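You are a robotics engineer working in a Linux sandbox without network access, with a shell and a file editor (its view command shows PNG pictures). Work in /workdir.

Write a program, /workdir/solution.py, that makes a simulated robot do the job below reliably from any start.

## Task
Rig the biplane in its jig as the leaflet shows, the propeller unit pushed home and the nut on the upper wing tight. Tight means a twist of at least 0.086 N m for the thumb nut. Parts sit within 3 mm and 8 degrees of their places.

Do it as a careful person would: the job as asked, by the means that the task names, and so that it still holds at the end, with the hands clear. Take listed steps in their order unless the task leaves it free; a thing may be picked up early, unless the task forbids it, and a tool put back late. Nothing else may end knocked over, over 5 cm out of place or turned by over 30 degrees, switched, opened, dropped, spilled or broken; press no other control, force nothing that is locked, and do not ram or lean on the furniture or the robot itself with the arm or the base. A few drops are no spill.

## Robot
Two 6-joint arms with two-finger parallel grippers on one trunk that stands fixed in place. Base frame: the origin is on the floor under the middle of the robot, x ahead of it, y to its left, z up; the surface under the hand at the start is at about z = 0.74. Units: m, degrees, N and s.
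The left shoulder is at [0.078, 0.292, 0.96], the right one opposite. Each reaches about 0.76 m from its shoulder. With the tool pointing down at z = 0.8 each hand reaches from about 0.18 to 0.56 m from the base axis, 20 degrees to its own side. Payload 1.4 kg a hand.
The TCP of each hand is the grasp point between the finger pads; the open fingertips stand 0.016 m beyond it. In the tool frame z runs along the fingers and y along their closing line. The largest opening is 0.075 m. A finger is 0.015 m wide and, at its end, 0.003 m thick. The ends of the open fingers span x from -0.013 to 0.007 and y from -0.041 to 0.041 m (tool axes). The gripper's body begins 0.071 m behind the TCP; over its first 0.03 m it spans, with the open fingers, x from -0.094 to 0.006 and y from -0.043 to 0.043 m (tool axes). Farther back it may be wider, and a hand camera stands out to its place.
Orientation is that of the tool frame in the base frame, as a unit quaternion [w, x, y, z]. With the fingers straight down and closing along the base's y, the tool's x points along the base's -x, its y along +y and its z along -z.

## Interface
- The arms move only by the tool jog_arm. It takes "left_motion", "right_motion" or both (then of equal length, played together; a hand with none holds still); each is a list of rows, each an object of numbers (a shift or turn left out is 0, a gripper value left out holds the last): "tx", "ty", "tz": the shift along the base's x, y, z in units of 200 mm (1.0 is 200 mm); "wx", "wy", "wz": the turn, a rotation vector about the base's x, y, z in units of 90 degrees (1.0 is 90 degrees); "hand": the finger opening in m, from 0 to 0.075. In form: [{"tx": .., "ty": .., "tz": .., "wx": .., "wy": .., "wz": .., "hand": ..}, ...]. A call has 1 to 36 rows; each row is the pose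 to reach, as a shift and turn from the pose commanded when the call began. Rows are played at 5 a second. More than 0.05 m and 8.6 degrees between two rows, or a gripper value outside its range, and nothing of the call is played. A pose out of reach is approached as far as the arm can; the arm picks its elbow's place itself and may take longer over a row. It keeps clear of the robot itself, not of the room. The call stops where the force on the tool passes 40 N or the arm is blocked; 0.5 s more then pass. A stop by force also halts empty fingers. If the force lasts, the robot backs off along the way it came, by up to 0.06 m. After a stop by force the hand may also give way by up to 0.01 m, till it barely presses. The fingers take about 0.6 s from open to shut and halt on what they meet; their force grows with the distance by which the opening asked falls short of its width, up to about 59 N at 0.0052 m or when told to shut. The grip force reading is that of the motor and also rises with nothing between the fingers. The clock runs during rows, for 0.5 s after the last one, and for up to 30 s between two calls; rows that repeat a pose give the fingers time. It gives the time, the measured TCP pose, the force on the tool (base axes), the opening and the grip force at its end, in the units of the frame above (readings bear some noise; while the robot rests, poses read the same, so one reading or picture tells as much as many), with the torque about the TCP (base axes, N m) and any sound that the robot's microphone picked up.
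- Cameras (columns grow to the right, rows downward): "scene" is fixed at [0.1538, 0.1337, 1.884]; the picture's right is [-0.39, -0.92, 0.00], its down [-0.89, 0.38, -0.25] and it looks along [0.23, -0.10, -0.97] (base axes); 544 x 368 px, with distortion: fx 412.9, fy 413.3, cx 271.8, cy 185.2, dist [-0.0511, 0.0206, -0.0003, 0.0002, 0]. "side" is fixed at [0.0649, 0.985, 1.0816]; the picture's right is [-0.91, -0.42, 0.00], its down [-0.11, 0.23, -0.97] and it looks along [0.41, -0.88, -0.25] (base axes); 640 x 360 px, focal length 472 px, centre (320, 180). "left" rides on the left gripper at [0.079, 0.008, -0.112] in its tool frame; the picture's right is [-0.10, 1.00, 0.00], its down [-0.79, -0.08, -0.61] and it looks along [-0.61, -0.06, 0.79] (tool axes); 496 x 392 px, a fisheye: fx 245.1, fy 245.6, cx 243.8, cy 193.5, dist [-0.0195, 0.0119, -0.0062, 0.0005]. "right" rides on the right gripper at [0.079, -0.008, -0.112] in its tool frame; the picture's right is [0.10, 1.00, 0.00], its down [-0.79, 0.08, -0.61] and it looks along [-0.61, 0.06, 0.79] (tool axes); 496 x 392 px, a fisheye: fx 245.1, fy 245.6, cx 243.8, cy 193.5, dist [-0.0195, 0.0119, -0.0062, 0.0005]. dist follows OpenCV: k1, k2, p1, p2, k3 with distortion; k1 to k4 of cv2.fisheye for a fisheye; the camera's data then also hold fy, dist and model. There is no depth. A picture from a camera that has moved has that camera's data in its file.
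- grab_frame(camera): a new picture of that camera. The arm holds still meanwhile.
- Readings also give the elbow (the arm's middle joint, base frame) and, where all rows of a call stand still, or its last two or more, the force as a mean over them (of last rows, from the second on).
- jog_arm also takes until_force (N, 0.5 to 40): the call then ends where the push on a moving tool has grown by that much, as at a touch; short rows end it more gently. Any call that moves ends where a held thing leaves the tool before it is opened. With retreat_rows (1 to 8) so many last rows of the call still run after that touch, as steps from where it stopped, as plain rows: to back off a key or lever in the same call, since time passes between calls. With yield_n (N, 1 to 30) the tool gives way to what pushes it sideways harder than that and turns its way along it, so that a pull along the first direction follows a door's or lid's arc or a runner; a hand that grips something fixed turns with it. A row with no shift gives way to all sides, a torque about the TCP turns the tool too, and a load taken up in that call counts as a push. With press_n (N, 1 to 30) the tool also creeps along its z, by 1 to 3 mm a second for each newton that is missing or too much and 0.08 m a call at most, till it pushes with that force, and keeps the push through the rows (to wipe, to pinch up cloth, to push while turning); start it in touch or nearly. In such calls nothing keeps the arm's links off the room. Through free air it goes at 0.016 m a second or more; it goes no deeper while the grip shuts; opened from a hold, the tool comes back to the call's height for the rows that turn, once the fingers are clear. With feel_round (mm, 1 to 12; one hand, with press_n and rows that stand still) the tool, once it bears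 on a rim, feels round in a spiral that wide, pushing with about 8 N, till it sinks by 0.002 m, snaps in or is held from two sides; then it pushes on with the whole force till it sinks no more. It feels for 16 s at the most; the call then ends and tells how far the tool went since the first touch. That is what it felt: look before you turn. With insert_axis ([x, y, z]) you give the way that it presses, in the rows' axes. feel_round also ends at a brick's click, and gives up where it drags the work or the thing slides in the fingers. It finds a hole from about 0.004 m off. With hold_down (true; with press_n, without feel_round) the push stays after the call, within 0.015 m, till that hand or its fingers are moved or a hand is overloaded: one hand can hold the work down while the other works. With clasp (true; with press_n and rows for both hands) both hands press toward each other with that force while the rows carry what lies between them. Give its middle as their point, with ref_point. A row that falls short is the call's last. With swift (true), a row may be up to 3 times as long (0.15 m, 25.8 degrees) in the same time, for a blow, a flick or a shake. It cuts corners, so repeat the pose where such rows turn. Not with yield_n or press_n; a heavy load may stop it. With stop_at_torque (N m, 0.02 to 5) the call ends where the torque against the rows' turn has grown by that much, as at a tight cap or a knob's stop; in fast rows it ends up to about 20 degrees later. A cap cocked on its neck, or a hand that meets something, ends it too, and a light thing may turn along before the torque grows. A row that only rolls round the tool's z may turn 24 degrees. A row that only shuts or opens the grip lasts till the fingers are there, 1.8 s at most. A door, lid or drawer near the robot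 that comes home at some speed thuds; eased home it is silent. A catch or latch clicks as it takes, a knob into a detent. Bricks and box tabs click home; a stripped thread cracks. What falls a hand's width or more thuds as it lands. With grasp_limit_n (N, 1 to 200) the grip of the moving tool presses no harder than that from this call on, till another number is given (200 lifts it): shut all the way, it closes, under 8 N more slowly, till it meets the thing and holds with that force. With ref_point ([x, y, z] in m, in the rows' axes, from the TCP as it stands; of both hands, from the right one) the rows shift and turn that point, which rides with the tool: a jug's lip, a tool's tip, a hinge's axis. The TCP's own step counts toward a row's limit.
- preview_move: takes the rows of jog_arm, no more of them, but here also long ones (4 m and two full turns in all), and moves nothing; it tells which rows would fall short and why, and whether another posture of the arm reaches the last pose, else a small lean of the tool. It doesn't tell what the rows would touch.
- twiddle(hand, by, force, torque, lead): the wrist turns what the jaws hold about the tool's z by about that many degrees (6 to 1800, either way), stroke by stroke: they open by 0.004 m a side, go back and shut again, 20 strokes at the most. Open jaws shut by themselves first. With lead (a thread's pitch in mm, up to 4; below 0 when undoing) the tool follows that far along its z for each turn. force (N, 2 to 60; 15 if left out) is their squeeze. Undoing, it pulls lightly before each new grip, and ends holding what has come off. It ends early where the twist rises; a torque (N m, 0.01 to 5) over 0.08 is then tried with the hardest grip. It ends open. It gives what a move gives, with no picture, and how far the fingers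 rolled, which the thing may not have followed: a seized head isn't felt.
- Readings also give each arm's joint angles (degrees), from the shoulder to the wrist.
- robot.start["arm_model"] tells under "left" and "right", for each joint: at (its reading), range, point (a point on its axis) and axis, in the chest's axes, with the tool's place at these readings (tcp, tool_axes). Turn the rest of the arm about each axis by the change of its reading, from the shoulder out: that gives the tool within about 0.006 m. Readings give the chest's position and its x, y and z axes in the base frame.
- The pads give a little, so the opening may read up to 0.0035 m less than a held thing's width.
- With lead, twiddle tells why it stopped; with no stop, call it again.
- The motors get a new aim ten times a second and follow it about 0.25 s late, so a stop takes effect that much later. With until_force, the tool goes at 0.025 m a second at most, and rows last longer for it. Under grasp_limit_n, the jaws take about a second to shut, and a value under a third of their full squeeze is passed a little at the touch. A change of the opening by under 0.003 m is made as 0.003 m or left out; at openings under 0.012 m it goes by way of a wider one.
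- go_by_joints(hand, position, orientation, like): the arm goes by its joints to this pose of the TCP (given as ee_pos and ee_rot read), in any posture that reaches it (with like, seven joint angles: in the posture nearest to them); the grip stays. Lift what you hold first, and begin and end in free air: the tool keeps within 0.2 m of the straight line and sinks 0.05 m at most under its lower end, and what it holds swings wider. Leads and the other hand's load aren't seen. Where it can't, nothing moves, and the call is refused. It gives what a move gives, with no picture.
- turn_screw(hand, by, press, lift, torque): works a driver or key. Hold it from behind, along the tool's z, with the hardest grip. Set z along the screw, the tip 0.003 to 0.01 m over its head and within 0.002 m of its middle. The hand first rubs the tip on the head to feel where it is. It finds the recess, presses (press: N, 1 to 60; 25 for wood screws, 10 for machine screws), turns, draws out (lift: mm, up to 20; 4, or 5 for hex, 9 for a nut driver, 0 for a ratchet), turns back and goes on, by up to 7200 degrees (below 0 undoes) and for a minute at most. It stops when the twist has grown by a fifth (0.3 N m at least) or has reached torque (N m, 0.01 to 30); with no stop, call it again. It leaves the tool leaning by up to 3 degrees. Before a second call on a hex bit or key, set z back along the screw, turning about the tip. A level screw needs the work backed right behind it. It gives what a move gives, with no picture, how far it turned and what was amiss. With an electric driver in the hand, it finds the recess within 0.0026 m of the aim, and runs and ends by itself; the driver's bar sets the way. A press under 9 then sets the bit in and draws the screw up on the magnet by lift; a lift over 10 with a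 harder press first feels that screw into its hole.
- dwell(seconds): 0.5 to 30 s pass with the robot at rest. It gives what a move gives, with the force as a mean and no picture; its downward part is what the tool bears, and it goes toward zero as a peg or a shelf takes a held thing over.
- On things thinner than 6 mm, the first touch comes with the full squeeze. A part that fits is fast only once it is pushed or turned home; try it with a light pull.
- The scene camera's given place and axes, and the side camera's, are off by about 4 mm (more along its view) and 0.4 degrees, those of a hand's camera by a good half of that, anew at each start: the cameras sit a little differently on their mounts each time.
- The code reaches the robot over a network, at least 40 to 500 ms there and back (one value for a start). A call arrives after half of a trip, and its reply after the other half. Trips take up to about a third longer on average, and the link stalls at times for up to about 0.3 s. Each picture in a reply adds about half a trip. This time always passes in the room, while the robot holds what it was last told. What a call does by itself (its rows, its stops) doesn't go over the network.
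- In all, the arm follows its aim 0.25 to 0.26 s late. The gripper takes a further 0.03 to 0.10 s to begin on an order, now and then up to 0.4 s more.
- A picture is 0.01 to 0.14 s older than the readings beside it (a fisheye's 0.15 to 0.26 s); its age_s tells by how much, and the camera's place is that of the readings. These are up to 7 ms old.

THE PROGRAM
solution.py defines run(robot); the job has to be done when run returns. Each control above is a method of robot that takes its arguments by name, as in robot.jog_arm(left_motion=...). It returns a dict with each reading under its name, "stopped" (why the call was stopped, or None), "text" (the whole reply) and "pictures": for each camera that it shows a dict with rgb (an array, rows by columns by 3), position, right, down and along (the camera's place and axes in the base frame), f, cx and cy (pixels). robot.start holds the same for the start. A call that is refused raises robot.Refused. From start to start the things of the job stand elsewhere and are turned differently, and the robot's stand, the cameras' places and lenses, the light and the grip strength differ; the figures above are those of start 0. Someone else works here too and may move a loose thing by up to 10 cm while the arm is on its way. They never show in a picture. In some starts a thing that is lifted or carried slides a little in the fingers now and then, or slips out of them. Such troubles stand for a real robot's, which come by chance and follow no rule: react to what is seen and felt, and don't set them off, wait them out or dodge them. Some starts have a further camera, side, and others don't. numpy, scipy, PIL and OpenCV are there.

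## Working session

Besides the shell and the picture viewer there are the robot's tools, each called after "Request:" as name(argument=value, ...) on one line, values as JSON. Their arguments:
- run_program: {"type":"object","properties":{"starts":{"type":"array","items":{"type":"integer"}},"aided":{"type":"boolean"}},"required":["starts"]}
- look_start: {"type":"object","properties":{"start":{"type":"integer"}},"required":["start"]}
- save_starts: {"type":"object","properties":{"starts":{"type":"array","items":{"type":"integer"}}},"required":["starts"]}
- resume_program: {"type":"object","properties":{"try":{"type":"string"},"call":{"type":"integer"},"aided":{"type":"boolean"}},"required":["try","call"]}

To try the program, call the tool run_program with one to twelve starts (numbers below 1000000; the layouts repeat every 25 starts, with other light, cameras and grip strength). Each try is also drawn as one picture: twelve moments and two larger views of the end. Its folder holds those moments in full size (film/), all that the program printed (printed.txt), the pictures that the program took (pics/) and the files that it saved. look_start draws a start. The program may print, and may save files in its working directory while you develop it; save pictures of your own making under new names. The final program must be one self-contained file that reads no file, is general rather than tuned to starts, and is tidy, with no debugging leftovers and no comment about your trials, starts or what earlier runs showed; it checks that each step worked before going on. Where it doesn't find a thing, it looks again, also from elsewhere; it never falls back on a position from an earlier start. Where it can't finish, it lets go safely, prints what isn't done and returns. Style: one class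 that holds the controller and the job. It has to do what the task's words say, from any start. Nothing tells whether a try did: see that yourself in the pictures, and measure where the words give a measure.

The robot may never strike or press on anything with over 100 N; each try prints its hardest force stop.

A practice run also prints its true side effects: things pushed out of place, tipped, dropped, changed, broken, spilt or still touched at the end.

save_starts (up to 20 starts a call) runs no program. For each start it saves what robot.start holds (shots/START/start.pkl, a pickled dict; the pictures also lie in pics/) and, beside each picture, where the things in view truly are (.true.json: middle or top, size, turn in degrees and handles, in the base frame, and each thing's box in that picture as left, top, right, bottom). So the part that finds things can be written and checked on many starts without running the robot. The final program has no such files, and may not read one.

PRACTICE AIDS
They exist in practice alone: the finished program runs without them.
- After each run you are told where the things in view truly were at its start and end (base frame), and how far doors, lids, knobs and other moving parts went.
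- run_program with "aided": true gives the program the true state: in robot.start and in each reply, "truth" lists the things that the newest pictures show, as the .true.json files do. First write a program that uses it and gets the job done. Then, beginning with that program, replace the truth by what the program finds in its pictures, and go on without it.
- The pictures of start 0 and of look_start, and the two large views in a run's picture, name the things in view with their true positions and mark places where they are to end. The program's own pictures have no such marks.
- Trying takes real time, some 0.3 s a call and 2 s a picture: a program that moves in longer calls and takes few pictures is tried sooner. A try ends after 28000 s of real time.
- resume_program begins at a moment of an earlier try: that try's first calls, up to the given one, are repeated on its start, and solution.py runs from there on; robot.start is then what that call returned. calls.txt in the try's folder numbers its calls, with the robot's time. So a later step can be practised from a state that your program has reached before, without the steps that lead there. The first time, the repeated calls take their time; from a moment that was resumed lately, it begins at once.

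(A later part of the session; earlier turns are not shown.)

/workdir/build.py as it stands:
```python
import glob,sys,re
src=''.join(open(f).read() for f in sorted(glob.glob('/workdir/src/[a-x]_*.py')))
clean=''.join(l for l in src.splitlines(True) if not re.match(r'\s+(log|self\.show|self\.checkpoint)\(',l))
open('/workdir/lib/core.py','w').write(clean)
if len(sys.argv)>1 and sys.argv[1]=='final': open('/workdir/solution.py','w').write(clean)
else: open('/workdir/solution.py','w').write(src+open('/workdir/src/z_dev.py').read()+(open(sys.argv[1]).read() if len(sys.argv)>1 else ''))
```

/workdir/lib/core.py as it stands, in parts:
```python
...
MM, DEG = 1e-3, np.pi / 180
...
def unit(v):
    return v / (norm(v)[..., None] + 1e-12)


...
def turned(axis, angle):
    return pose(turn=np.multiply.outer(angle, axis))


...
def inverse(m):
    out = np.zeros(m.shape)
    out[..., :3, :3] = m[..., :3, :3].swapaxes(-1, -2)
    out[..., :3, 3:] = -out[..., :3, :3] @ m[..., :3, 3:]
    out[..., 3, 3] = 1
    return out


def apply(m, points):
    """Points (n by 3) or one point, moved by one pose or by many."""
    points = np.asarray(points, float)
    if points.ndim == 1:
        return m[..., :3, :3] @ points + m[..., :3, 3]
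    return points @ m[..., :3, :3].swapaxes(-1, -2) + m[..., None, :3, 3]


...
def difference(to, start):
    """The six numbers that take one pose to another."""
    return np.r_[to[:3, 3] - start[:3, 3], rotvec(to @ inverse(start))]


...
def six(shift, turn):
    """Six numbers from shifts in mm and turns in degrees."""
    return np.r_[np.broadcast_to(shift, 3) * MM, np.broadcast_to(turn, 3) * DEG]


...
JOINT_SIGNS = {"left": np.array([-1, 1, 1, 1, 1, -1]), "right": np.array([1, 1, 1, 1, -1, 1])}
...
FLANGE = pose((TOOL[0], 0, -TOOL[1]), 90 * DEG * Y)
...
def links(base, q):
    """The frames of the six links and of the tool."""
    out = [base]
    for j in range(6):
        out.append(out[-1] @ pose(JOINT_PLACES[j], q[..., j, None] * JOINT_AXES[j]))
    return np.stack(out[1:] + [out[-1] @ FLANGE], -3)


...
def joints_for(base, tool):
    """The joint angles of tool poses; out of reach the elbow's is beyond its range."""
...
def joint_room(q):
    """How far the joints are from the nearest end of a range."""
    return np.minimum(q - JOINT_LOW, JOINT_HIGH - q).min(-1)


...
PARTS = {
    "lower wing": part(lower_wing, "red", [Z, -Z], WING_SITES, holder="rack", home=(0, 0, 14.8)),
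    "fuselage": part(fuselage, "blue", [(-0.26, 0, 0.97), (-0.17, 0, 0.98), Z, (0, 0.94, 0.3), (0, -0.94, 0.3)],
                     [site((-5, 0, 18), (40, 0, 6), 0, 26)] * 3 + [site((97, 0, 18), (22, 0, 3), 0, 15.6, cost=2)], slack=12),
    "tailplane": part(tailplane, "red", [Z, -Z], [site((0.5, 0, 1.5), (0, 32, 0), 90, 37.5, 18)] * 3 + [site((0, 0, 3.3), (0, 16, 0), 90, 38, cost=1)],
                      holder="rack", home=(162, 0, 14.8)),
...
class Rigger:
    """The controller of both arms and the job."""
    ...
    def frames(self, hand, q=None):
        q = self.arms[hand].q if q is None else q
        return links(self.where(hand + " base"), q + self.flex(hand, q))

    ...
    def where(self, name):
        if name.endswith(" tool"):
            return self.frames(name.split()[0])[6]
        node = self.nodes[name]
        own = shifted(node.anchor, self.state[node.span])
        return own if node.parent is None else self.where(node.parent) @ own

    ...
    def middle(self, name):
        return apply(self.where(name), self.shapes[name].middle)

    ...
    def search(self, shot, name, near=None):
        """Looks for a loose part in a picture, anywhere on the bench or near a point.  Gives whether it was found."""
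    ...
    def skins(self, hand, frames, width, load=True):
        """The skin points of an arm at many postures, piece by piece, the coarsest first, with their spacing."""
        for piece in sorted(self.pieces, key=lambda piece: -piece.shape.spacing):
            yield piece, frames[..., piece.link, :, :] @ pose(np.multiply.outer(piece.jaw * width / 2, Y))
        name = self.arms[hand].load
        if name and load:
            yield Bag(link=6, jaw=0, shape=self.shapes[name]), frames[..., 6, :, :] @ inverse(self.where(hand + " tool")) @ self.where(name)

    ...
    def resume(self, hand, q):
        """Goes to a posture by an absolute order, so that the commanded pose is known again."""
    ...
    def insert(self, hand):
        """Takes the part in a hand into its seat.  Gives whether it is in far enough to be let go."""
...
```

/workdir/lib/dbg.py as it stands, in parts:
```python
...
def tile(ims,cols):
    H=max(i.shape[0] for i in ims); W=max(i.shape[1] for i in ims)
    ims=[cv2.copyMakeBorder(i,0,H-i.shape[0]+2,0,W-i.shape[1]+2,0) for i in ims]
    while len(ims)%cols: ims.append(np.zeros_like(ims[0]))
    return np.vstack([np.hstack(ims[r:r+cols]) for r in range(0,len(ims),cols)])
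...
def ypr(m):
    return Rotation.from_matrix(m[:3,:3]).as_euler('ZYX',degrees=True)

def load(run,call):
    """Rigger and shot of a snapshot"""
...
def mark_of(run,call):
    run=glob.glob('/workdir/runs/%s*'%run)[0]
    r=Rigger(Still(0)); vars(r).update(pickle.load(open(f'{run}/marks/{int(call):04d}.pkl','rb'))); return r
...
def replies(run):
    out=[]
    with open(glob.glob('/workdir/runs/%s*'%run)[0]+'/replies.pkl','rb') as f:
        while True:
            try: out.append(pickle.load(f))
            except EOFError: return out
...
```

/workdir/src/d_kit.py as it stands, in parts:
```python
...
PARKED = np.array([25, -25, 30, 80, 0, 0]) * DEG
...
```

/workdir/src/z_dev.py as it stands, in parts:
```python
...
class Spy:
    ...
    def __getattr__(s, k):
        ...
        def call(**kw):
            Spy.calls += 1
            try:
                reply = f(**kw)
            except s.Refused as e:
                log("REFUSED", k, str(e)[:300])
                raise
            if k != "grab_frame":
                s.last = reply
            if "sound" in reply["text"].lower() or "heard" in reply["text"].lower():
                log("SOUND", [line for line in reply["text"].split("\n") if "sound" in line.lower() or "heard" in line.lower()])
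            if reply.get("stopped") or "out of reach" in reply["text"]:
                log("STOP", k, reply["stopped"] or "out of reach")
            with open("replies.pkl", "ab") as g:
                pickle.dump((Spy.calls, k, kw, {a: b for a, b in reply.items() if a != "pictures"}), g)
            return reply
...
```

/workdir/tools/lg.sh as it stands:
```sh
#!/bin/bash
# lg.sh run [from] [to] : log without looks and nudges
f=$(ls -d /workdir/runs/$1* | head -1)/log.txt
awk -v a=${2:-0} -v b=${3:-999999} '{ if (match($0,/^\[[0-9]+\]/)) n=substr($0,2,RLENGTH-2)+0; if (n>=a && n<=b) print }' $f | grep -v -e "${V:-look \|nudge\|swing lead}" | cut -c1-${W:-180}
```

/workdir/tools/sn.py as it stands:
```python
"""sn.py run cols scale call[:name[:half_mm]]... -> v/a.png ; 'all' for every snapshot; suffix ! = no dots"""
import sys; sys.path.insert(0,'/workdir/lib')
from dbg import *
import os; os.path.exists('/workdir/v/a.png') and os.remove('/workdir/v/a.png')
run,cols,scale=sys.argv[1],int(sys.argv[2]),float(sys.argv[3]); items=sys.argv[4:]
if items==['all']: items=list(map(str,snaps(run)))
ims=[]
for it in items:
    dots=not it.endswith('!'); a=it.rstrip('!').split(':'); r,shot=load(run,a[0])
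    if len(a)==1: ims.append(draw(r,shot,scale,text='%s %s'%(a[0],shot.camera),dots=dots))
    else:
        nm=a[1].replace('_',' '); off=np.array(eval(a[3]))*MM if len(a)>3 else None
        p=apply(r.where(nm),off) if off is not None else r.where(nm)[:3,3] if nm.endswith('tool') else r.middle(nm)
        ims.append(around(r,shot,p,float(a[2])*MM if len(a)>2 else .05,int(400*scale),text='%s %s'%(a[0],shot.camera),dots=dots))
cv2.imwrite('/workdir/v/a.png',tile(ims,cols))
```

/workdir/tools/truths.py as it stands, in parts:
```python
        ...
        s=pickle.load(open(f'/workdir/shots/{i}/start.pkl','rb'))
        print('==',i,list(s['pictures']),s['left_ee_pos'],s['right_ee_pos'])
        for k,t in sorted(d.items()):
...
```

```bash
cd /workdir && python3 - <<'E'
import sys; sys.path.insert(0,'lib')
from dbg import *
for c,k,kw,rep in replies('040_start30'):
    if 'out of reach' in rep['text']:
        rows=kw.get('right_motion') or kw.get('left_motion')
        print(c,len(rows),[l for l in rep['text'].split('\n') if 'reach' in l][0][:400]); print('   q',(np.delete(rep['right_joint angles'],2)-[0,0,90,0,90,0])*JOINT_SIGNS['right'],rep['right_ee_pos'])
E
V='nudge\|swing lead' tools/lg.sh 040_start30 726 752 | cut -c1-170
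```

```text
21 17 right hand out of reach, approached as far as the arm can: row 13 (row 13: the arm would meet the robot's body; short by 0.004 m and 2.0 degrees)
   q [ 56.9   9.9  43.2  11.2 -38.6  70.3] [0.3097, -0.0485, 0.8471]
88 36 right hand out of reach, approached as far as the arm can: row 10 (row 10: the arm would meet the robot's body; short by 0.005 m and 2.0 degrees)
   q [-20.  -49.8  41.2  82.9  -0.4   7.4] [0.1317, -0.3211, 0.9832]
90 36 right hand out of reach, approached as far as the arm can: row 1 (row 1: the arm would meet the robot's body; short by 0.007 m and 1.0 degrees)
   q [-19.8 -51.   41.2  82.9  -0.2   7.4] [0.1315, -0.3202, 0.9845]
92 36 right hand out of reach, approached as far as the arm can: row 1 (row 1: the arm would meet the robot's body; short by 0.006 m and 0.0 degrees)
   q [-20.  -52.5  41.2  82.9  -0.2   7.3] [0.1308, -0.3204, 0.9858]
[726] look left q 0.63 jig 102/0.66 LW 76/0.57 tai 13/0.41 fin 3/0.51 UW 35/0.65 fus 103/0.61 pro 35/0.56
[726]     swung gaps [-10.72  -0.24  -0.79 -10.67  -0.25  -0.58] rot [ 1.01  0.62 -0.27] doubt 0.35
[726] MARK entered propeller clock 1365.4 cpu 113 14:01:39
[728] look right q 0.66 jig 108/0.63 LW 108/0.62 LS 16/0.67 RS 17/0.51 UW 14/0.68 fus 38/0.26 nut 13/0.65 pyl 9/0.42 pro 97/0.51
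[729] refit fuselage 0.33 -> 0.59 [ 0.23  0.47  1.55 -0.46  1.57 -0.58]
[729] reseat fuselage 0.59 0.58 [ 0.02  1.1   2.18  0.25 -0.21 -0.12]
[729] look left q 0.57 jig 108/0.65 LW 76/0.55 tai 13/0.40 fin 3/0.59 UW 35/0.68 fus 95/0.58 pro 31/0.54
[729]     lowered gaps [-0.58 -1.64 -1.38 -0.69 -1.64 -1.36] rot [ 0.09 -1.66  0.5 ] doubt 0.86
[732] reseat fuselage 0.31 0.33 [-0.13 -0.18  1.79  0.07  0.08 -0.12]
[732] look right q 0.66 jig 110/0.62 LW 105/0.64 LS 16/0.63 RS 16/0.52 UW 15/0.74 fus 46/0.33 nut 12/0.66 pyl 9/0.41 pro 102/0.52
[733] look left q 0.62 jig 108/0.65 LW 76/0.56 tai 13/0.42 UW 35/0.67 fus 94/0.57 pro 33/0.55
[733]     shaken gaps [-1.21 -0.41 -0.76 -1.3  -0.41 -0.79] rot [-0.17 -1.29  0.44] doubt 0.50
[735] look right q 0.66 jig 109/0.62 LW 106/0.64 LS 16/0.66 RS 17/0.52 UW 15/0.66 fus 43/0.28 nut 13/0.68 pyl 9/0.42 pro 102/0.51
[736] reseat fuselage 0.54 0.58 [ 0.02  1.    2.31  0.26 -0.02 -0.12]
[736] look left q 0.62 jig 109/0.66 LW 76/0.56 tai 13/0.49 UW 35/0.68 fus 95/0.58 pro 32/0.55
[736]     lowered gaps [-0.92 -0.81 -0.92 -0.99 -0.81 -0.97] rot [-0.24 -2.06  0.33] doubt 0.86
[736] MARK inserted propeller clock 1384.7 cpu 115 14:02:12
[739] reseat fuselage 0.48 0.51 [-0.15  0.1   0.33 -0.12  0.05  0.11]
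[739] look right q 0.67 jig 111/0.70 LW 116/0.60 LS 15/0.57 RS 16/0.60 UW 14/0.63 fus 91/0.51 nut 12/0.55 pyl 10/0.37 pro 96/0.45
[740] look left q 0.64 jig 107/0.65 LW 81/0.59 tai 14/0.34 UW 35/0.66 fus 99/0.64 pro 45/0.67
[740]     confirm propeller gaps [-2.47  0.05 -0.65 -2.37  0.05 -0.61] rot [ 0.18 -4.74 -0.48] doubt 0.67
[740]     pressed gaps [-2.47  0.05 -0.65 -2.37  0.05 -0.61] rot [ 0.18 -4.74 -0.48] doubt 0.45
[740]     pressed gaps [-2.47  0.05 -0.65 -2.37  0.05 -0.61] rot [ 0.18 -4.74 -0.48] doubt 0.45
[740]     pressed gaps [-2.47  0.05 -0.65 -2.37  0.05 -0.61] rot [ 0.18 -4.74 -0.48] doubt 0.45
[740] TROUBLE the propeller isn't pushed home
[740] MARK trouble clock 1391.1 cpu 115 14:02:19
[744] look left q 0.69 jig 55/0.56 LW 97/0.53 tai 19/0.81 fin 16/0.70 LS 9/0.82 RS 8/0.73 fus 143/0.75 pro 31/0.78 nut 8/0.48 pyl 10/0.54
[748] look right q 0.66 jig 102/0.66 LW 112/0.52 tai 10/0.35 fin 7/0.72 LS 26/0.65 RS 10/0.80 UW 25/0.79 fus 129/0.67 pro 49/0.67 nut 18/0.70 pyl 20/0.11
[748]     confirm propeller gaps [-2.68  0.17 -0.49 -2.58  0.17 -0.45] rot [ 0.17 -4.66 -0.47] doubt 0.35
[748]     confirm fin gaps [-0.18 -1.03 -0.63 -0.18 -1.   -0.88] rot [-1.35  1.19  0.16] doubt 0.42
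[748]     confirm fuselage gaps [ 0.5   0.18 -0.1   0.49  0.07 -0.05] rot [-0.25 -0.03 -0.1 ] doubt 0.33
[748]     confirm lower wing gaps [-0.01  0.22  0.47  0.18  0.22  0.3 ] rot [-0.09  0.11 -0.1 ] doubt 0.24
[750] refit pylon 0.35 -> 0.54 [-4.06  1.65 -2.29 -1.44  9.64 12.2 ]
[750] look right q 0.73 jig 19/0.77 LS 40/0.70 RS 41/0.62 nut 25/0.64 pyl 27/0.54
[752] look right q 0.77 LS 40/0.71 RS 30/0.50 nut 23/0.63 pyl 30/0.44
[752] inspect pylon True [  19.57 -317.43   -5.45  176.68    0.3    -3.1 ] doubt 0.7
[752] plan pylon right  4.9 lean 31 31 at [ 4.81  0.   18.  ] 1.5s
```

```bash
cd /workdir && python3 tools/sn.py 040_start30 5 0.62 '3:pylon:50!' '75:pylon:35' '87:pylon:50!' '100:pylon:35' '111:pylon:35' '119:pylon:35' '126:pylon:35' '752:pylon:35' '772:pylon:35' '816:pylon:35'; grep -n "def robot_pieces" -A40 src/b_models.py; grep -n "def pylon" -A8 src/b_models.py; grep -n "def propeller" -A14 src/b_models.py
```

```text
183:def robot_pieces():
184-    """Each piece of an arm: its link (6 is the tool), its jaw, the spacing of its skin, its solids."""
185-    pieces = []
186-    for k in BOTH:
187-        pieces += [(6, k, 2.5, [finger(k, (7, 0, 3, 16), (-6, 0, 3, 16), (7, 0, 5.8, 0), (-18.5, 0, 5, 0))]),
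188-                   (6, k, 6, [finger(k, (7, 0, 5.8, 0), (-18.5, 0, 5, 0), (7, 0, 14.5, -28), (-48, 2, 11, -28))]),
189-                   (6, k, 14, [finger(k, (8, 0, 14.5, -28), (-48, 2, 11, -28), (8, 6, 27, -56), (-94, 6, 22, -42), (-94, 6, 33, -66), (0, 6, 30, -66))])]
190-    camera = prism([(88, -105), (70, -119), (84, -137), (102, -123)], -19, 19, "robot", None, 1)
191-    return pieces + [(6, 0, 14, [box(-94, 7, -43, 43, -95, -57, "robot")]), (6, 0, 7, [camera]),
192-                     (6, 0, 12, [box(-15, 80, -10, 10, -133, -118, "robot")]), (6, 0, 24, [rod(-44, 0, 33, -195, -95, "robot")]),
193-                     (3, 0, 30, [box(-35, 105, -38, 38, -35, 75, "robot")]),
194-                     (2, 0, 40, [prism([(-35, -35), (-35, 35), (50, 95), (245, 95), (245, 25), (40, -35)], -40, 40, "robot", None, 1)]),
195-                     (1, 0, 50, [box(-38, 38, -48, 48, 60, 295, "robot")])]
196-
197-
198-def skin_of(corners, spacing):
199-    """Points all over a convex solid."""
200-    points = []
201-    for triangle in corners[ConvexHull(corners).simplices]:
202-        n = int(2 * norm(triangle - np.roll(triangle, 1, 0)).max() / spacing) + 1
203-        i, j = np.triu_indices(n + 1)
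204-        points.append(np.c_[i, j - i, n - j] / n @ triangle)
205-    points = np.vstack(points)
206-    order = np.argsort(-norm(points - corners.mean(0)))
207-    tree, taken, kept = cKDTree(points), np.zeros(len(points), bool), []
208-    for i in order:
209-        if not taken[i]:
210-            kept.append(i)
211-            taken[tree.query_ball_point(points[i], 0.75 * spacing)] = True
212-    return points[kept]
213-
214-
215-def build(solids, spacing=None):
216-    """Faces, edges and, given a spacing, skin points of a model."""
217-    shape = Bag(solids=[], paints=[], spacing=spacing and spacing * MM)
218-    corners, planes, edges, flat, skin = [], [], [], [], []
219-    for points, paint, side, axis in solids:
220-        points, own = points * MM, []
221-        for plane in ConvexHull(points).equations:
222-            if not any(plane[:3] @ other[:3] > 0.99999 for other in own):
223-                own.append(plane)
162:def pylon():
163-    top = 22
164-    return [prism([(i * x, j * y) for x, y in ((17, 4.4), (16, 6)) for i in BOTH for j in BOTH], 0, top, "birch")] + [
165-        mark(oblong(k * 9, 0, 2.3, 2.3), z, "hole") for k in BOTH for z in (0, top)]
166-
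167-
168-def nut():
169-    neck, top = 3.5, 12.8
170-    return [rod(0, 0, 9.9, neck, top, "yellow", n=20), rod(0, 0, 6.5, 0, neck, "yellow", n=12)] + [mark(ring(0, 0, 2.1, 8), z, "hole") for z in (0, top)]
152:def propeller():
153-    front, half, bevel, hub, thick, pitch = -20, 10.8, 1.1, -26.5, 0.9, 0.4
154-    cowling = [(front / 2 + i * (-front / 2 - a), j * (half - b), k * (half - c))
155-               for a, b, c in bevel * (1 - np.eye(3)) for i, j, k in itertools.product(BOTH, repeat=3)]
156-    blades = [hull([(hub - i * pitch * w + j * thick, k * y, k * i * w) for y, w in ((3.8, 2.4), (20, 6.1), (39.7, 5.5), (48, 1.8))
157-                    for i in BOTH for j in BOTH], "orange") for k in BOTH]
158-    spinner = hull([(x, y, z) for x, r in ((front, 4.1), (-28.5, 4.1), (-34, 1.1)) for y, z in ring(0, 0, r, 10)], "orange")
159-    return [hull(cowling, "steel"), prism(mirrored([(0, 6), (12.8, 6), (14, 4.7)]), -5.9, 5.9, "birch", "burnt"), spinner] + blades
160-
161-
162-def pylon():
163-    top = 22
164-    return [prism([(i * x, j * y) for x, y in ((17, 4.4), (16, 6)) for i in BOTH for j in BOTH], 0, top, "birch")] + [
165-        mark(oblong(k * 9, 0, 2.3, 2.3), z, "hole") for k in BOTH for z in (0, top)]
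166-
```

View /workdir/v/a.png

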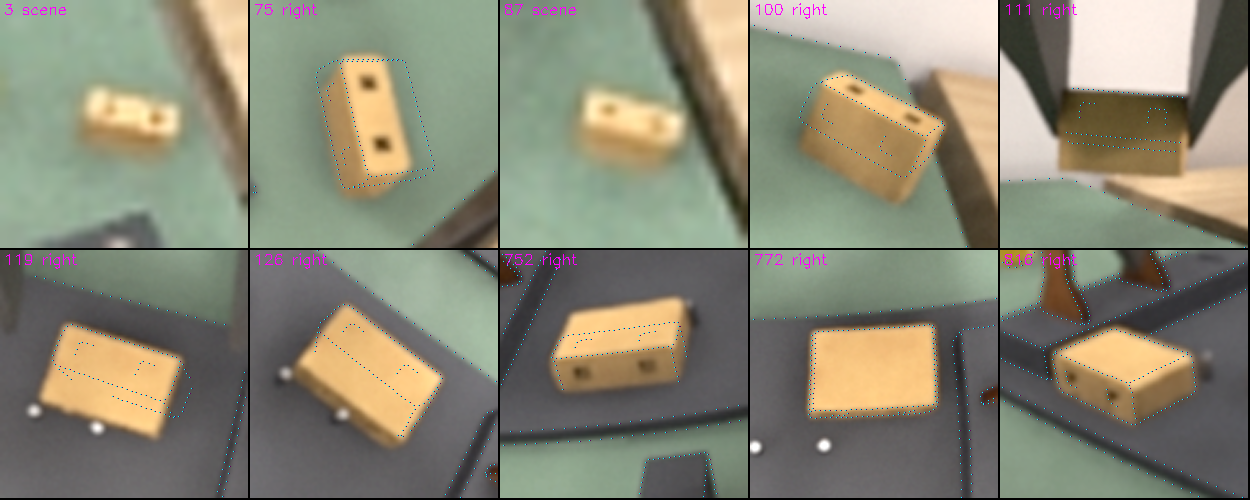

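View /workdir/start0/pics/000_side.png

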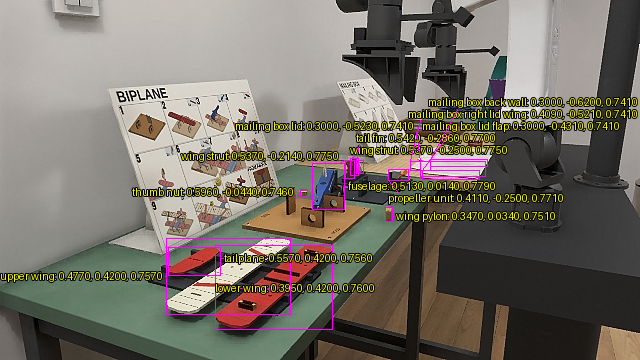

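```bash
cd /workdir && cp -r src /tmp/src_ctx9
grep -HE "inspect (pylon|nut|propeller|fuselage) " runs/0*/log.txt | sed 's/runs\///; s/\/log.txt//' | cut -c1-120 | awk '!s[$2 $3 $6 $7 $8]++' | head -60; sed -n 1,205p src/c_vision.py | grep -n "^def " 
```

```text
040_start27:[27] inspect fuselage True [ -22.01 -251.01   29.44  176.61   12.23   -4.44] doubt 0.3
040_start27:[49] inspect fuselage True [-103.11 -202.19   28.04  -94.1    11.77   -0.03] doubt 0.4
040_start27:[56] inspect propeller True [   1.82 -367.11   16.09   -1.44    0.43 -179.84] doubt 0.4
040_start27:[62] inspect pylon True [ 169.09 -290.89   13.67  125.14  -60.8   126.07] doubt 0.9
040_start27:[64] inspect nut True [-100.19  -72.2    16.47  124.97    1.72 -176.13] doubt 0.8
040_start28:[28] inspect fuselage True [-31.     0.83  32.95 -24.01   9.89   7.96] doubt 0.2
040_start28:[49] inspect fuselage False
040_start30:[29] inspect fuselage True [  31.76   34.49   33.9  -155.28   14.41   -0.04] doubt 0.2
040_start30:[71] inspect fuselage True [-109.92  -97.43   28.05  -84.74   11.29   -0.16] doubt 0.4
040_start30:[73] inspect propeller True [ -44.52 -364.97   31.2     0.05   -0.08    0.08] doubt 0.4
040_start30:[75] inspect pylon True [ 160.97 -441.3    11.75 -116.38    8.25   75.43] doubt 0.8
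040_start30:[85] inspect pylon False
040_start30:[100] inspect pylon True [ 258.74 -447.42   13.09 -123.52    0.96   78.51] doubt 1.8
040_start30:[126] inspect pylon True [  22.98 -322.07    0.18  169.57   16.11    0.88] doubt 0.8
040_start30:[133] inspect nut True [ 185.21 -382.94    0.23 -121.93   -0.3     0.18] doubt 0.6
040_start30:[274] inspect fuselage True [-110.    -97.16   27.58  -84.8    11.51    0.09] doubt 0.2
040_start30:[646] inspect propeller True [ -44.01 -365.25   31.2     0.1     0.01    0.11] doubt 0.3
040_start30:[752] inspect pylon True [  19.57 -317.43   -5.45  176.68    0.3    -3.1 ] doubt 0.7
040_start30:[754] inspect pylon True [  19.94 -317.84   -5.55  177.3     1.42   -2.28] doubt 0.5
040_start30:[779] inspect pylon True [  32.51 -306.76   11.1    -1.96   -0.46   90.74] doubt 1.0
040_start30:[787] inspect pylon True [  32.51 -306.84   11.04   -2.07   -0.27   90.2 ] doubt 0.4
040_start30:[795] inspect pylon True [  32.53 -306.83   11.07   -1.95    0.28   90.34] doubt 0.3
040_start30:[808] inspect pylon True [  32.57 -306.91   11.05   -1.9     0.33   90.3 ] doubt 0.3
040_start30:[816] inspect pylon True [  32.59 -306.91   10.97   -1.91    0.47   89.93] doubt 0.3
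040_start31:[27] inspect fuselage True [  97.05 -156.52   30.59  -64.98   12.83    8.02] doubt 0.3
3:def lens_of(picture):
9:def camera_pose(picture):
14:def project(lens, points):
31:def rays_of(lens, pixels):
45:def in_picture(lens, pixels):
50:def cones(centres, radii, rays):
57:def cast(bodies, eye, rays):
86:def subset(bag, keep):
90:def tone(colour):
94:def chroma(tones):
98:def edge_points(shape, own, lens, spacing):
119:def outline(bodies, wanted, lens, eye, spacing, ignored=()):
137:def match(image, edges, reach, tint):
165:def choose(edges, moved, sigma):
173:def edge_slopes(lens, eye, points, normals):
181:def best_step(edges, slopes, covariance, rng):
```

```bash
cd /workdir && sed -n '/^def tone/,/^def best_step/p' src/c_vision.py | sed -n 1,140p; grep -n "PAINTS =" -A6 src/b_models.py
```

```text
def tone(colour):
    return np.log(np.maximum(colour, 0) + 12)


def chroma(tones):
    return tones - tones.mean(-1, keepdims=True)


def edge_points(shape, own, lens, spacing):
    """Points along the edges that a model, posed in the camera's frame, turns to the camera."""
    front = shape.normals @ inverse(own)[:3, 3] > shape.offsets
    first, second = front[shape.edges[:, 2]], front[shape.edges[:, 3]]
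    edges = shape.edges[(first ^ second) | (first & second & shape.sharp)]
    a, b = apply(own, shape.corners[edges[:, 0]]), apply(own, shape.corners[edges[:, 1]])
    arc = np.arccos(np.clip((unit(a) * unit(b)).sum(1), -1, 1))
    length = arc * lens.focal[0]
    due = length / np.minimum(spacing * np.sqrt(np.maximum(length / 60, 1)), np.maximum(length, 2))
    count = np.where(due < 1, np.diff(np.floor(np.cumsum(due * (due < 1))), prepend=0), np.round(due)).astype(int)
    e = np.repeat(np.arange(len(edges)), count)
    share = (np.arange(len(e)) - np.repeat(np.cumsum(count) - count, count) + 0.5) / count[e]
    near, far = np.sin((1 - share) * arc[e]) / norm(a)[e], np.sin(share * arc[e]) / norm(b)[e]
    share = far / (near + far)
    points = a[e] + share[:, None] * (b - a)[e]
    pixel = project(lens, points)
    normal = unit(project(lens, points + 1e-4 * (b - a)[e]) - pixel)[:, ::-1] * [-1, 1]
    found = Bag(edge=edges[e], share=share, point=apply(inverse(own), points), pixel=pixel, normal=normal, depth=norm(points), length=length[e])
    return subset(found, (points[:, 2] > 0.4 * found.depth) & in_picture(lens, pixel))


def outline(bodies, wanted, lens, eye, spacing, ignored=()):
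    """The visible edge points of some bodies, with the tones expected on their two sides."""
    parts = [edge_points(bodies[i][0], inverse(eye) @ bodies[i][1], lens, spacing) for i in wanted]
    edges = Bag(**{key: np.concatenate([vars(part)[key] for part in parts]) for key in vars(parts[0])})
    edges.body = np.repeat(wanted, [len(part.depth) for part in parts])
    probes = edges.pixel[:, None] + np.array([-2, -0.4, 0.4, 2])[:, None] * edges.normal[:, None]
    hit = cast(bodies, eye, rays_of(lens, probes).reshape(-1, 3))
    body, face, depth = hit.body.reshape(-1, 4), hit.face.reshape(-1, 4)[:, 1:3], hit.depth.reshape(-1, 4)[:, 1:3]
    tones, normal = tone(hit.colour).reshape(-1, 4, 3), hit.normal.reshape(-1, 4, 3)
    own = (body[:, 1:3] == edges.body[:, None]) & ((face == edges.edge[:, 2:3]) | (face == edges.edge[:, 3:]))
    shows = ~(np.abs(tones[:, 2] - tones[:, 1]).max(1) < 0.03) | (np.ptp(depth, axis=1) > 4 * MM) | ((normal[:, 1] * normal[:, 2]).sum(1) < 0.8)
    outer, inner = tones[:, [0, 3]], tones[:, [1, 2]]
    edges.sides = np.where(np.isnan(outer), inner, (outer + inner) / 2)
    edges.weight = 1 / (1 + 4 * np.nan_to_num(np.abs(outer - inner)).max((1, 2)))
    edges.contrast = np.nan_to_num(np.abs(edges.sides[:, 1] - edges.sides[:, 0]).max(1), nan=0.3)
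    return subset(edges, own.any(1) & shows & (depth.min(1) > 0.97 * edges.depth) & ~np.isin(body, ignored).any(1))


def match(image, edges, reach, tint):
    """Adds to edge points the likeliest steps of colour along their normals, and how well these fit."""
    step, gap = (0.5, 3) if reach < 10 else (1.0, 2)
    along = np.arange(-reach - (gap + 1) * step, reach + (gap + 1.1) * step, step)
    points = edges.pixel[:, None] + along[:, None] * edges.normal[:, None]
    aside = (edges.normal[:, ::-1] * [1, -1] * np.clip(edges.length / 5, 0.3, 1.3)[:, None])[:, None]
    profile = sum(cv2.remap(image, (points + k * aside).astype(np.float32), None, cv2.INTER_CUBIC, borderMode=cv2.BORDER_REPLICATE)
                  for k in (-1, 0, 1)) / 3
    light = np.maximum(profile, 1)**1.5
    grain = 10.5 * np.cbrt((light[:, 2 * gap:] + light[:, :-2 * gap]).mean(2) / 2)[:, 1:-1]
    slope = norm(light[:, gap + 1:1 - gap] - light[:, gap - 1:-gap - 1]) / (2 * step)
    before, here, after = slope[:, :-2], slope[:, 1:-1], slope[:, 2:]
    offsets = along[gap + 1:-gap - 1] + step * 0.5 * (before - after) / np.minimum(before - 2 * here + after, -1e-6)
    strength = ((here >= before) & (here > after)) * here**2 / (here**2 + grain**2)
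    peaks = np.argsort(-strength, 1)[:, :max(4, int(reach / 2))]
    rows = np.arange(len(peaks))[:, None]
    seen = tone(np.stack([profile[rows, peaks + 1], profile[rows, peaks + 1 + 2 * gap]], 2)) - tint
    known = ~np.isnan(edges.sides[:, None, :, 0])
    expected = np.nan_to_num(edges.sides)[:, None]
    rise = 0.8 * (expected[:, :, 1] - expected[:, :, 0])
    miss, vivid = seen[:, :, 1] - seen[:, :, 0] - rise, norm(chroma(rise))
    cost = (norm(chroma(miss)) / (0.09 + 0.35 * vivid))**2 + (miss.mean(2) / (0.3 + 0.35 * np.abs(rise.mean(2))))**2
    each = (norm(chroma(seen - expected)) / (0.2 + 0.3 * vivid[..., None]))**2 + ((seen - expected).mean(3) / 0.7)**2
    cost = np.where(known.all(2), cost + 0.4 * each.sum(2), 1 + (each * known).sum(2))
    edges.offsets, edges.scores = offsets[rows, peaks], strength[rows, peaks] * np.exp(-cost / 2)
    return edges


def choose(edges, moved, sigma):
    """How far edge points that have moved along their normals are from their steps, and how surely."""
    miss = edges.offsets - moved[:, None]
    odds = edges.scores * np.exp(-0.5 * (miss / sigma)**2)
    total = odds.sum(1)
    return (odds * miss).sum(1) / (total + 1e-12), total / (total + 0.08)


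def edge_slopes(lens, eye, points, normals):
    """Pixels of points, and how they move along their normals as the points move about the origin."""
    local = apply(inverse(eye), points)
    pixels = project(lens, local + 1e-5 * np.vstack([0 * X, X, Y, Z])[:, None])
    slope = ((pixels[1:] - pixels[0]) * normals).sum(2).T / 1e-5 @ eye[:3, :3].T
    return pixels[0], np.c_[slope, np.cross(points, slope)]


def best_step(edges, slopes, covariance, rng):
3:PAINTS = dict(
4-    green=(100, 140, 112), mdf=(200, 145, 85), burnt=(62, 34, 20), grey=(66, 66, 74), red=(205, 62, 55),
5-    cream=(240, 235, 210), blue=(52, 92, 190), birch=(215, 180, 120), walnut=(130, 75, 35), yellow=(225, 195, 40),
6-    steel=(190, 190, 195), orange=(225, 110, 35), black=(40, 40, 42), hole=(30, 22, 20), paper=(225, 222, 215),
7-    robot=(80, 77, 77))
8-BOTH = (-1, 1)
9-
```

```bash
cd /workdir && export OMP_NUM_THREADS=1 OPENBLAS_NUM_THREADS=1 && cat > tools/hy.py <<'E'
"""hy.py [scene] : which resting pose wins in close-ups"""
import sys; sys.path.insert(0,'/workdir/lib')
from dbg import *
import core
CASES=[('040_start27',62,'pylon',0),('040_start27',49,'pylon',0),('040_start27',64,'nut',0),('040_start27',67,'nut',0),('040_start27',56,'propeller',1),('040_start30',75,'pylon',0),('040_start30',100,'pylon',0),
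('040_start30',126,'pylon',1),('040_start30',750,'pylon',1),('040_start30',752,'pylon',1),('040_start30',754,'pylon',1),('040_start30',779,'pylon',1),('040_start30',816,'pylon',1),('040_start30',133,'nut',0),('040_start30',750,'nut',0),('040_start30',73,'propeller',0),
('040_start28',33,'pylon',0),('040_start28',33,'nut',0),('040_start28',28,'fuselage',0),('040_start27',27,'fuselage',0),('040_start31',27,'fuselage',0)]
def tried(r):
    out=[]; f=Rigger.try_pose
    def g(*a,**k):
        c=f(r,*a,**k); out.append(c); return c
    r.try_pose=g; return out
if __name__=='__main__':
  for run,call,n,true in CASES:
    if sys.argv[1:] and n not in sys.argv[1:]: continue
    r,shot=load(run,call); out=tried(r); t=time.time(); ok=r.search(shot,n,r.middle(n)); m=inverse(r.where('jig'))@r.where(n)
    up=lambda p:int(np.argmax([abs(p[2,:3]@unit(np.array(u,float))) if n=='pylon' else p[2,:3]@unit(np.array(u,float)) for u in PARTS[n].ups]))
    print(run[4:],call,n,'OK ' if ok and up(m)==true else 'BAD',' '.join('%d:%.0f'%(up(c.place),c.merit) for c in out),apply(m,r.shapes[n].middle)/MM,ypr(m),'%.1fs'%(time.time()-t))
E
python3 tools/hy.py
```

```text
start27 62 pylon OK  0:1761 1:754 2:1417 [ 172.45 -280.78   10.68] [-91.19   0.19   2.51] 0.5s
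start27 49 pylon OK  0:520 1:302 2:148 [ 167.68 -283.69   13.69] [144.52 -10.43  13.77] 0.4s
start27 64 nut OK  0:513 1:218 2:412 [-100.1   -71.8     7.28] [16.13  7.19 -6.99] 0.4s
start27 67 nut BAD 0:652 1:297 2:659 [-100.37  -72.74    7.81] [-104.13    2.31  178.4 ] 0.4s
start27 56 propeller BAD 0:4663 1:4662 [  -7.5  -365.99   15.3 ] [-1.6  -0.25  0.53] 0.4s
start30 75 pylon OK  0:2157 1:565 2:1083 [ 148.74 -436.23   12.23] [-122.02    0.82    1.62] 0.4s
start30 100 pylon OK  0:3602 1:1440 2:1053 [ 244.62 -439.36   13.62] [-145.79  -10.28    3.61] 0.5s
start30 126 pylon OK  0:933 1:4410 2:2399 [  19.36 -323.72   10.95] [-1.7   1.86 90.6 ] 0.5s
start30 750 pylon OK  0:980 1:2451 2:1312 [  18.33 -325.41   14.1 ] [-179.05   -8.12   89.6 ] 0.5s
start30 752 pylon OK  0:903 1:3845 2:938 [  19.56 -324.17   10.84] [176.56  -0.43  90.65] 0.4s
start30 754 pylon OK  0:534 1:2723 2:-7 [  21.82 -323.51   10.99] [178.53  -2.14  89.37] 0.5s
start30 779 pylon OK  0:1097 1:3849 2:1434 [  32.43 -317.67   10.82] [179.86  -2.05  89.44] 0.4s
start30 816 pylon OK  0:390 1:2187 2:139 [  29.02 -314.52   13.51] [-9.15  5.3  89.52] 0.4s
start30 133 nut OK  0:576 1:497 2:530 [ 185.42 -383.04    7.11] [-128.97   -0.24    2.39] 0.4s
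start30 750 nut BAD 0:293 1:227 2:326 [ 188.21 -382.7     7.34] [-138.97    4.04 -179.49] 0.3s
start30 73 propeller BAD 0:3579 1:3620 [ -54.41 -364.9    31.43] [  -0.02    0.3  -179.77] 0.4s
start28 33 pylon OK  0:3192 1:2398 2:1944 [-137.09  -23.76   10.95] [-97.43  -0.     1.2 ] 0.4s
start28 33 nut OK  0:854 1:430 2:729 [-108.71 -130.71    6.64] [61.14 -2.87  0.32] 0.4s
start28 28 fuselage BAD 1:15258 1:15710 1:15482 3:1484 4:2617 [  4.91 -17.12  39.12] [-24.05  10.06   8.02] 1.0s
start27 27 fuselage BAD 0:465 1:760 1:9808 3:1846 4:-732 [ -64.7  -250.32   35.71] [176.89  11.51  -4.44] 0.9s
start31 27 fuselage OK  0:11485 0:11459 0:11601 3:1015 4:3004 [ 112.53 -194.01   34.54] [-64.87  12.97   8.12] 1.0s
```

```bash
cd /workdir && export OMP_NUM_THREADS=1 OPENBLAS_NUM_THREADS=1 && python3 - <<'E'
import sys; sys.path.insert(0,'lib')
from dbg import *
r=mark_of('040_start30',27)
for q in ([56.9,9.9,43.2,11.2,-38.6,70.3],[59.29,9.96,44.87,7.34,-42.05,75.83],[-20,-49.8,41.2,82.9,-.4,7.4]):
  for nm,fr in (('true',r.frames('right',np.array(q)*DEG)),('read',links(r.arms['right'].base,np.array(q)*DEG))):
    print(nm,end=' ')
    for piece,pl in r.skins('right',fr,np.array(.075)):
        P=apply(pl,piece.shape.skin)
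        if piece.link>2 and not piece.jaw: print(piece.link,(P[P[:,0].argmin()]/MM).round(),end=' ')
    print()
print(r.arms['right'].base[:3,3], r.where('right base')[:3,3])
E
grep -l "out of reach" runs/0*/log.txt | head -20; grep -h -o "row [0-9]*: [^;]*;" runs/0*/calls.txt | sed 's/row [0-9]*: //' | sort | uniq -c
```

```text
true 3 [ 147. -101. 1071.] 6 [178. -59. 983.] 6 [228. -90. 894.] 6 [164. -32. 875.] 6 [154. -34. 851.] 
read 3 [ 145. -100. 1076.] 6 [176. -54. 990.] 6 [225. -81. 899.] 6 [161. -21. 884.] 6 [151. -22. 860.] 
true 3 [ 136. -103. 1064.] 6 [167. -52. 975.] 6 [222. -79. 888.] 6 [162. -17. 868.] 6 [154. -23. 866.] 
read 3 [ 134. -101. 1069.] 6 [165. -47. 983.] 6 [219. -70. 893.] 6 [159.  -6. 878.] 6 [151. -12. 875.] 
true 3 [  59. -340. 1247.] 6 [  92. -320. 1170.] 6 [  84. -348. 1068.] 6 [  27. -283. 1086.] 6 [   6. -282. 1071.] 
read 3 [  55. -339. 1250.] 6 [  88. -319. 1174.] 6 [  82. -347. 1071.] 6 [  26. -281. 1089.] 6 [   5. -280. 1073.] 
[ 0.06 -0.3   0.96] [ 0.07 -0.3   0.96]
runs/029_start9/log.txt
runs/032_start9/log.txt
runs/040_start30/log.txt
```

View /workdir/runs/040_start30/film/01_24s.png

```text
The path /workdir/runs/040_start30/film/01_24s.png does not exist. Please provide a valid path.
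```

```bash
cd /workdir && cat > /tmp/x41.py <<'E'


class Trial(Dev):
    def trial(self, resumed):
        hand = "right"; arm = self.arms[hand]; rng = self.rng; out = []
        self.resume(hand, np.array([0, 0, 10, 50, 0, 0]) * DEG)
        self.resume("left", PARKED)
        origin = links(arm.base, arm.command)[6]
        while len(out) < 150:
            turn = turned(Z, rng.uniform(-60, 100) * DEG) @ turned(Y, rng.uniform(10, 120) * DEG) @ turned(Z, rng.uniform(-60, 60) * DEG) @ turned(X, rng.uniform(-110, 110) * DEG) @ FLANGE
            tools = np.tile(turn, (35, 1, 1)); y, z = rng.uniform(-0.5, 0.15), rng.uniform(0.76, 1.0)
            tools[:, :3, 3] = np.c_[np.linspace(0.42, 0.14, 35), np.full(35, y), np.full(35, z)]
            q = joints_for(arm.base, tools); ok = np.cumprod(joint_room(q) > 2 * DEG).astype(bool)
            if ok.sum() < 8:
                continue
            fr = links(arm.base, q[ok][-1])
            if min(apply(pl, p.shape.skin)[:, 0].min() for p, pl in self.skins(hand, fr, np.array(0.075)) if p.link > 2) > 0.16:
                continue
            rows = [dict(zip(("tx", "ty", "tz", "wx", "wy", "wz"), map(float, difference(t, origin) / six(200, 90)))) for t in tools[ok]]
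            try:
                text = self.robot._r.preview_move(right_motion=rows)["text"]
            except self.robot.Refused as e:
                text = "REFUSED " + str(e)
            out.append((q[ok], text))
        pickle.dump(out, open("probes.pkl", "wb"))
E
python3 build.py /tmp/x41.py; ls resume.txt
```

```text
ls: cannot access 'resume.txt': No such file or directory
```

Request:
run_program(starts=[9])

```text
start 9: the program ran to its end; ended at 18 s after 152 calls; force stops 0; side effects: none; picture: runs/041_start9/film.png
truly, at the start (base frame, m): lower wing middle [0.395, 0.27, 0.76], turned -90.0 degrees; upper wing middle [0.477, 0.27, 0.757], turned -90.0 degrees; tailplane middle [0.557, 0.27, 0.756], turned -90.0 degrees; fuselage middle [0.547, 0.071, 0.775], turned -98.0 degrees; wing strut middle [0.537, -0.364, 0.775], turned -90.0 degrees; wing strut middle [0.537, -0.4, 0.775], turned -90.0 degrees; wing pylon middle [0.615, -0.305, 0.751], turned -146.0 degrees; tail fin middle [0.542, -0.436, 0.77], turned -90.0 degrees; propeller unit middle [0.411, -0.4, 0.771], turned -90.0 degrees; thumb nut middle [0.56, -0.174, 0.746], turned 9.0 degrees; mailing box lid flap middle [0.3, -0.581, 0.741], turned to 0.0 degrees (shut 90.0, open 0.0); mailing box left lid wing middle [0.191, -0.671, 0.741], turned to 0.0 degrees (shut 90.0, open 0.0); mailing box lid middle [0.3, -0.673, 0.741], turned to 0.0 degrees (shut 90.0, open 0.0); mailing box right lid wing middle [0.409, -0.671, 0.741], turned to 0.0 degrees (shut 90.0, open 0.0); mailing box left back ear middle [0.181, -0.771, 0.741], turned to 0.0 degrees (shut 90.0, open 0.0); mailing box back wall middle [0.3, -0.77, 0.741], turned to -0.0 degrees (shut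 90.0, open 0.0)
truly, at the end (base frame, m): lower wing middle [0.395, 0.27, 0.76], turned -90.0 degrees; upper wing middle [0.477, 0.27, 0.757], turned -90.0 degrees; tailplane middle [0.557, 0.27, 0.756], turned -90.0 degrees; fuselage middle [0.547, 0.071, 0.775], turned -98.0 degrees; wing strut middle [0.537, -0.364, 0.775], turned -90.0 degrees; wing strut middle [0.537, -0.4, 0.775], turned -90.0 degrees; wing pylon middle [0.615, -0.305, 0.751], turned -146.0 degrees; tail fin middle [0.542, -0.436, 0.77], turned -90.0 degrees; propeller unit middle [0.411, -0.4, 0.771], turned -90.0 degrees; thumb nut middle [0.56, -0.174, 0.746], turned 9.0 degrees; mailing box lid flap middle [0.3, -0.581, 0.741], turned to 0.0 degrees (shut 90.0, open 0.0); biplane leaflet middle [0.722, -0.015, 0.885], turned -90.0 degrees
truly, parts that move: mailing box lid flap turns from 90 (shut) to 0 (open) degrees: 0 at the start, 0 to 0 on the way, 0 at the end; mailing box left lid wing turns from 90 (shut) to 0 (open) degrees: 0 at the start, 0 to 0 on the way, 0 at the end; mailing box lid turns from 90 (shut) to 0 (open) degrees: 0 at the start, 0 to 0 on the way, 0 at the end; mailing box right lid wing turns from 90 (shut) to 0 (open) degrees: 0 at the start, 0 to 0 on the way, 0 at the end; mailing box left back ear turns from 90 (shut) to 0 (open) degrees: 0 at the start, 0 to 0 on the way, 0 at the end; mailing box back wall turns from 90 (shut) to 0 (open) degrees: -0 at the start, -0 to -0 on the way, -0 at the end
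```

```bash
cd /workdir && export OMP_NUM_THREADS=1 OPENBLAS_NUM_THREADS=1 && cat > /tmp/pr.py <<'E'
import sys,re; sys.path.insert(0,'lib')
from dbg import *
r=mark_of('040_start30',27); out=pickle.load(open('runs/041_start9/probes.pkl','rb'))
print(out[0][1][:400]); print(out[1][1][:400])
res=[]
for q,t in out:
    m=re.search(r"row (\d+)[^\n]*?robot's body",t)
    k=int(m.group(1))-1 if m else None
    if k==0: continue
    fr=links(r.arms['right'].base,q[k if m else -1])
    P=np.vstack([np.c_[apply(pl,p.shape.skin),np.full(len(p.shape.skin),i)] for i,(p,pl) in enumerate(r.skins('right',fr,np.array(.075))) if p.link>2])
    d={'stand':np.hypot(np.maximum(P[:,0]-.135,0),np.maximum(P[:,2]-.905,0)),'col':np.hypot(np.hypot(P[:,0]-.06,P[:,1]+.3),np.maximum(P[:,2]-1,0))-.045,'mast':np.hypot(np.maximum(P[:,0]-.04,0),np.maximum(abs(P[:,1])-.04,0))}
    res.append((m is not None,*(v.min()/MM for v in d.values()),*(P[d['stand'].argmin(),:3]/MM),P[d['stand'].argmin(),3]))
res=np.array(res); b=res[res[:,0]>0]; print(len(b),len(res)); print(b[np.argsort(-b[:,1])][:22].round()); print(np.percentile(b[:,1],[10,50,90]))
E
python3 /tmp/pr.py
```

```text
every row is in reach
right hand would fall short: row 29, 30, 31, 32, 33, 34 (row 29: the arm would meet the robot's body; short by 0.008 m and 0.0 degrees; no clear posture reaches the last pose from here)
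98 150
[[   1.   81.   -7.  190.  194. -322.  960.    9.]
 [   1.   80.   -9.  169.  118. -313.  985.    8.]
 [   1.   75.    2.  216.  208. -285.  924.    5.]
 [   1.   41.   -4.  195.  175. -293.  911.    5.]
 [   1.   40.   -4.  199.  174. -329.  913.    9.]
 [   1.   39.    8.  259.  174. -396.  910.    4.]
 [   1.   36.   -3.  132.  129. -151.  941.   12.]
 [   1.   26.  186.  109.  161.   20.  789.    8.]
 [   1.   25.   74.  145.  160. -147.  843.    8.]
 [   1.   25.   58.  285.  160. -325.  817.    8.]
 [   1.   24.  189.  119.  159.   20.  853.    5.]
 [   1.   24.   56.  171.  159. -180.  866.    8.]
 [   1.   23.   45.  292.  158. -344.  838.    8.]
 [   1.   23.   19.  132.  106. -214.  928.    8.]
 [   1.   23.  243.  118.  158.  -28.  856.    8.]
 [   1.   23.  115.  172.  158. -173.  857.    8.]
 [   1.   22.    0.    0.   83.  -64.  927.    5.]
 [   1.   22.  180.  117.  157.  -19.  835.   11.]
 [   1.   21.  299.  116.  156.   32.  836.    8.]
 [   1.   21.  148.  120.  142. -107.  925.    8.]
 [   1.   21.   51.  260.  156. -304.  840.    8.]
 [   1.   20.   27.  216.  155. -310.  862.    5.]]
[ 0.    6.65 24.41]
```

```bash
cd /workdir && V='look \|swing lead' tools/lg.sh 040_start30 156 266 | cut -c1-150 | sed 's/  */ /g'
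```

```text
[156] MARK ready lower wing clock 430.9 cpu 49 13:44:44
[163] miss 5.09 gaps [ 1.35 1.05 21.68 2.38 1.04 21.15] rot [-0.28 -0.72 -0.54] doubt 0.42
[171] miss 2.37 gaps [ 4.43 -1.32 12.93 3.53 -1.32 12.08] rot [-0.43 -1.16 0.47] doubt 0.38
[172] nudge [ 0. 0. 0. 0.47 -0.44 0.41] got [ 0.02 0.03 -0.07 0.5 -0.57 0.5 ]
[179] miss 1.23 gaps [ 1.98 -2.4 13.41 2.15 -2.41 11.99] rot [-0.74 -0.44 -0.09] doubt 0.63
[180] nudge [ 0. 0. 0. 0.17 0.26 -0.09] got [ 0.03 0.01 0.01 0.01 0.34 -0.27]
[187] miss 1.36 gaps [ 3.28 -1.93 13.57 2.83 -1.94 12.59] rot [-0.51 -0.77 0.24] doubt 0.54
[188] nudge [ 0. 0. 0. 0.3 -0.08 0.21] got [ 0.04 -0. -0.01 0.28 -0.09 0.26]
[195] miss 0.55 gaps [ 2.46 -1.19 13.69 2.45 -1.19 12.89] rot [-0.42 -0.47 0.01] doubt 0.51
[196] nudge [ 0. 0. 0. 0. -0.1 -0.13] got [-0.06 0. 0. 0.03 -0.03 -0.23]
[203] miss 0.94 gaps [ 3.08 -1.8 14. 2.63 -1.8 13.1 ] rot [-0.47 -0.58 0.24] doubt 0.64
[204] nudge [ 0. 0. 0. 0.21 -0.08 0.21] got [ 0.11 0. -0.04 0.16 -0.12 0.22]
[211] miss 0.94 gaps [ 2.63 -2.22 14.29 2.64 -2.23 13.15] rot [-0.59 -0.46 -0. ] doubt 0.53
[212] nudge [0. 0. 0. 0.18 0.1 0. ] got [-0.14 0.01 -0.01 0.09 0.1 -0.09]
[219] miss 0.53 gaps [ 2.52 -1.98 14.41 2.44 -1.98 13.64] rot [-0.4 -0.5 0.04] doubt 0.51
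[232] swung gaps [-0.45 -0.06 5.33 -0.42 -0.06 5.82] rot [ 0.26 0.62 -0.01] doubt 0.40
[232] MARK entered lower wing clock 525.8 cpu 54 13:46:21
[240] lowered gaps [-0.04 -0.27 0.9 -0.04 -0.27 0.9 ] rot [-0. 0.15 -0. ] doubt 0.33
[249] shaken gaps [ 0.08 -0.31 0.24 -0.48 -0.31 0.64] rot [0.21 0.05 0.29] doubt 0.58
[257] lowered gaps [ 0.1 -0.23 0.06 -0.44 -0.23 0.21] rot [ 0.08 -0.03 0.28] doubt 0.30
[257] MARK inserted lower wing clock 562.5 cpu 56 13:46:58
[266] confirm lower wing gaps [ 0.09 -0.32 0.12 -0.4 -0.32 0.28] rot [ 0.08 -0.08 0.25] doubt 0.56
[266] MARK fitted lower wing clock 575.2 cpu 56 13:47:07
```

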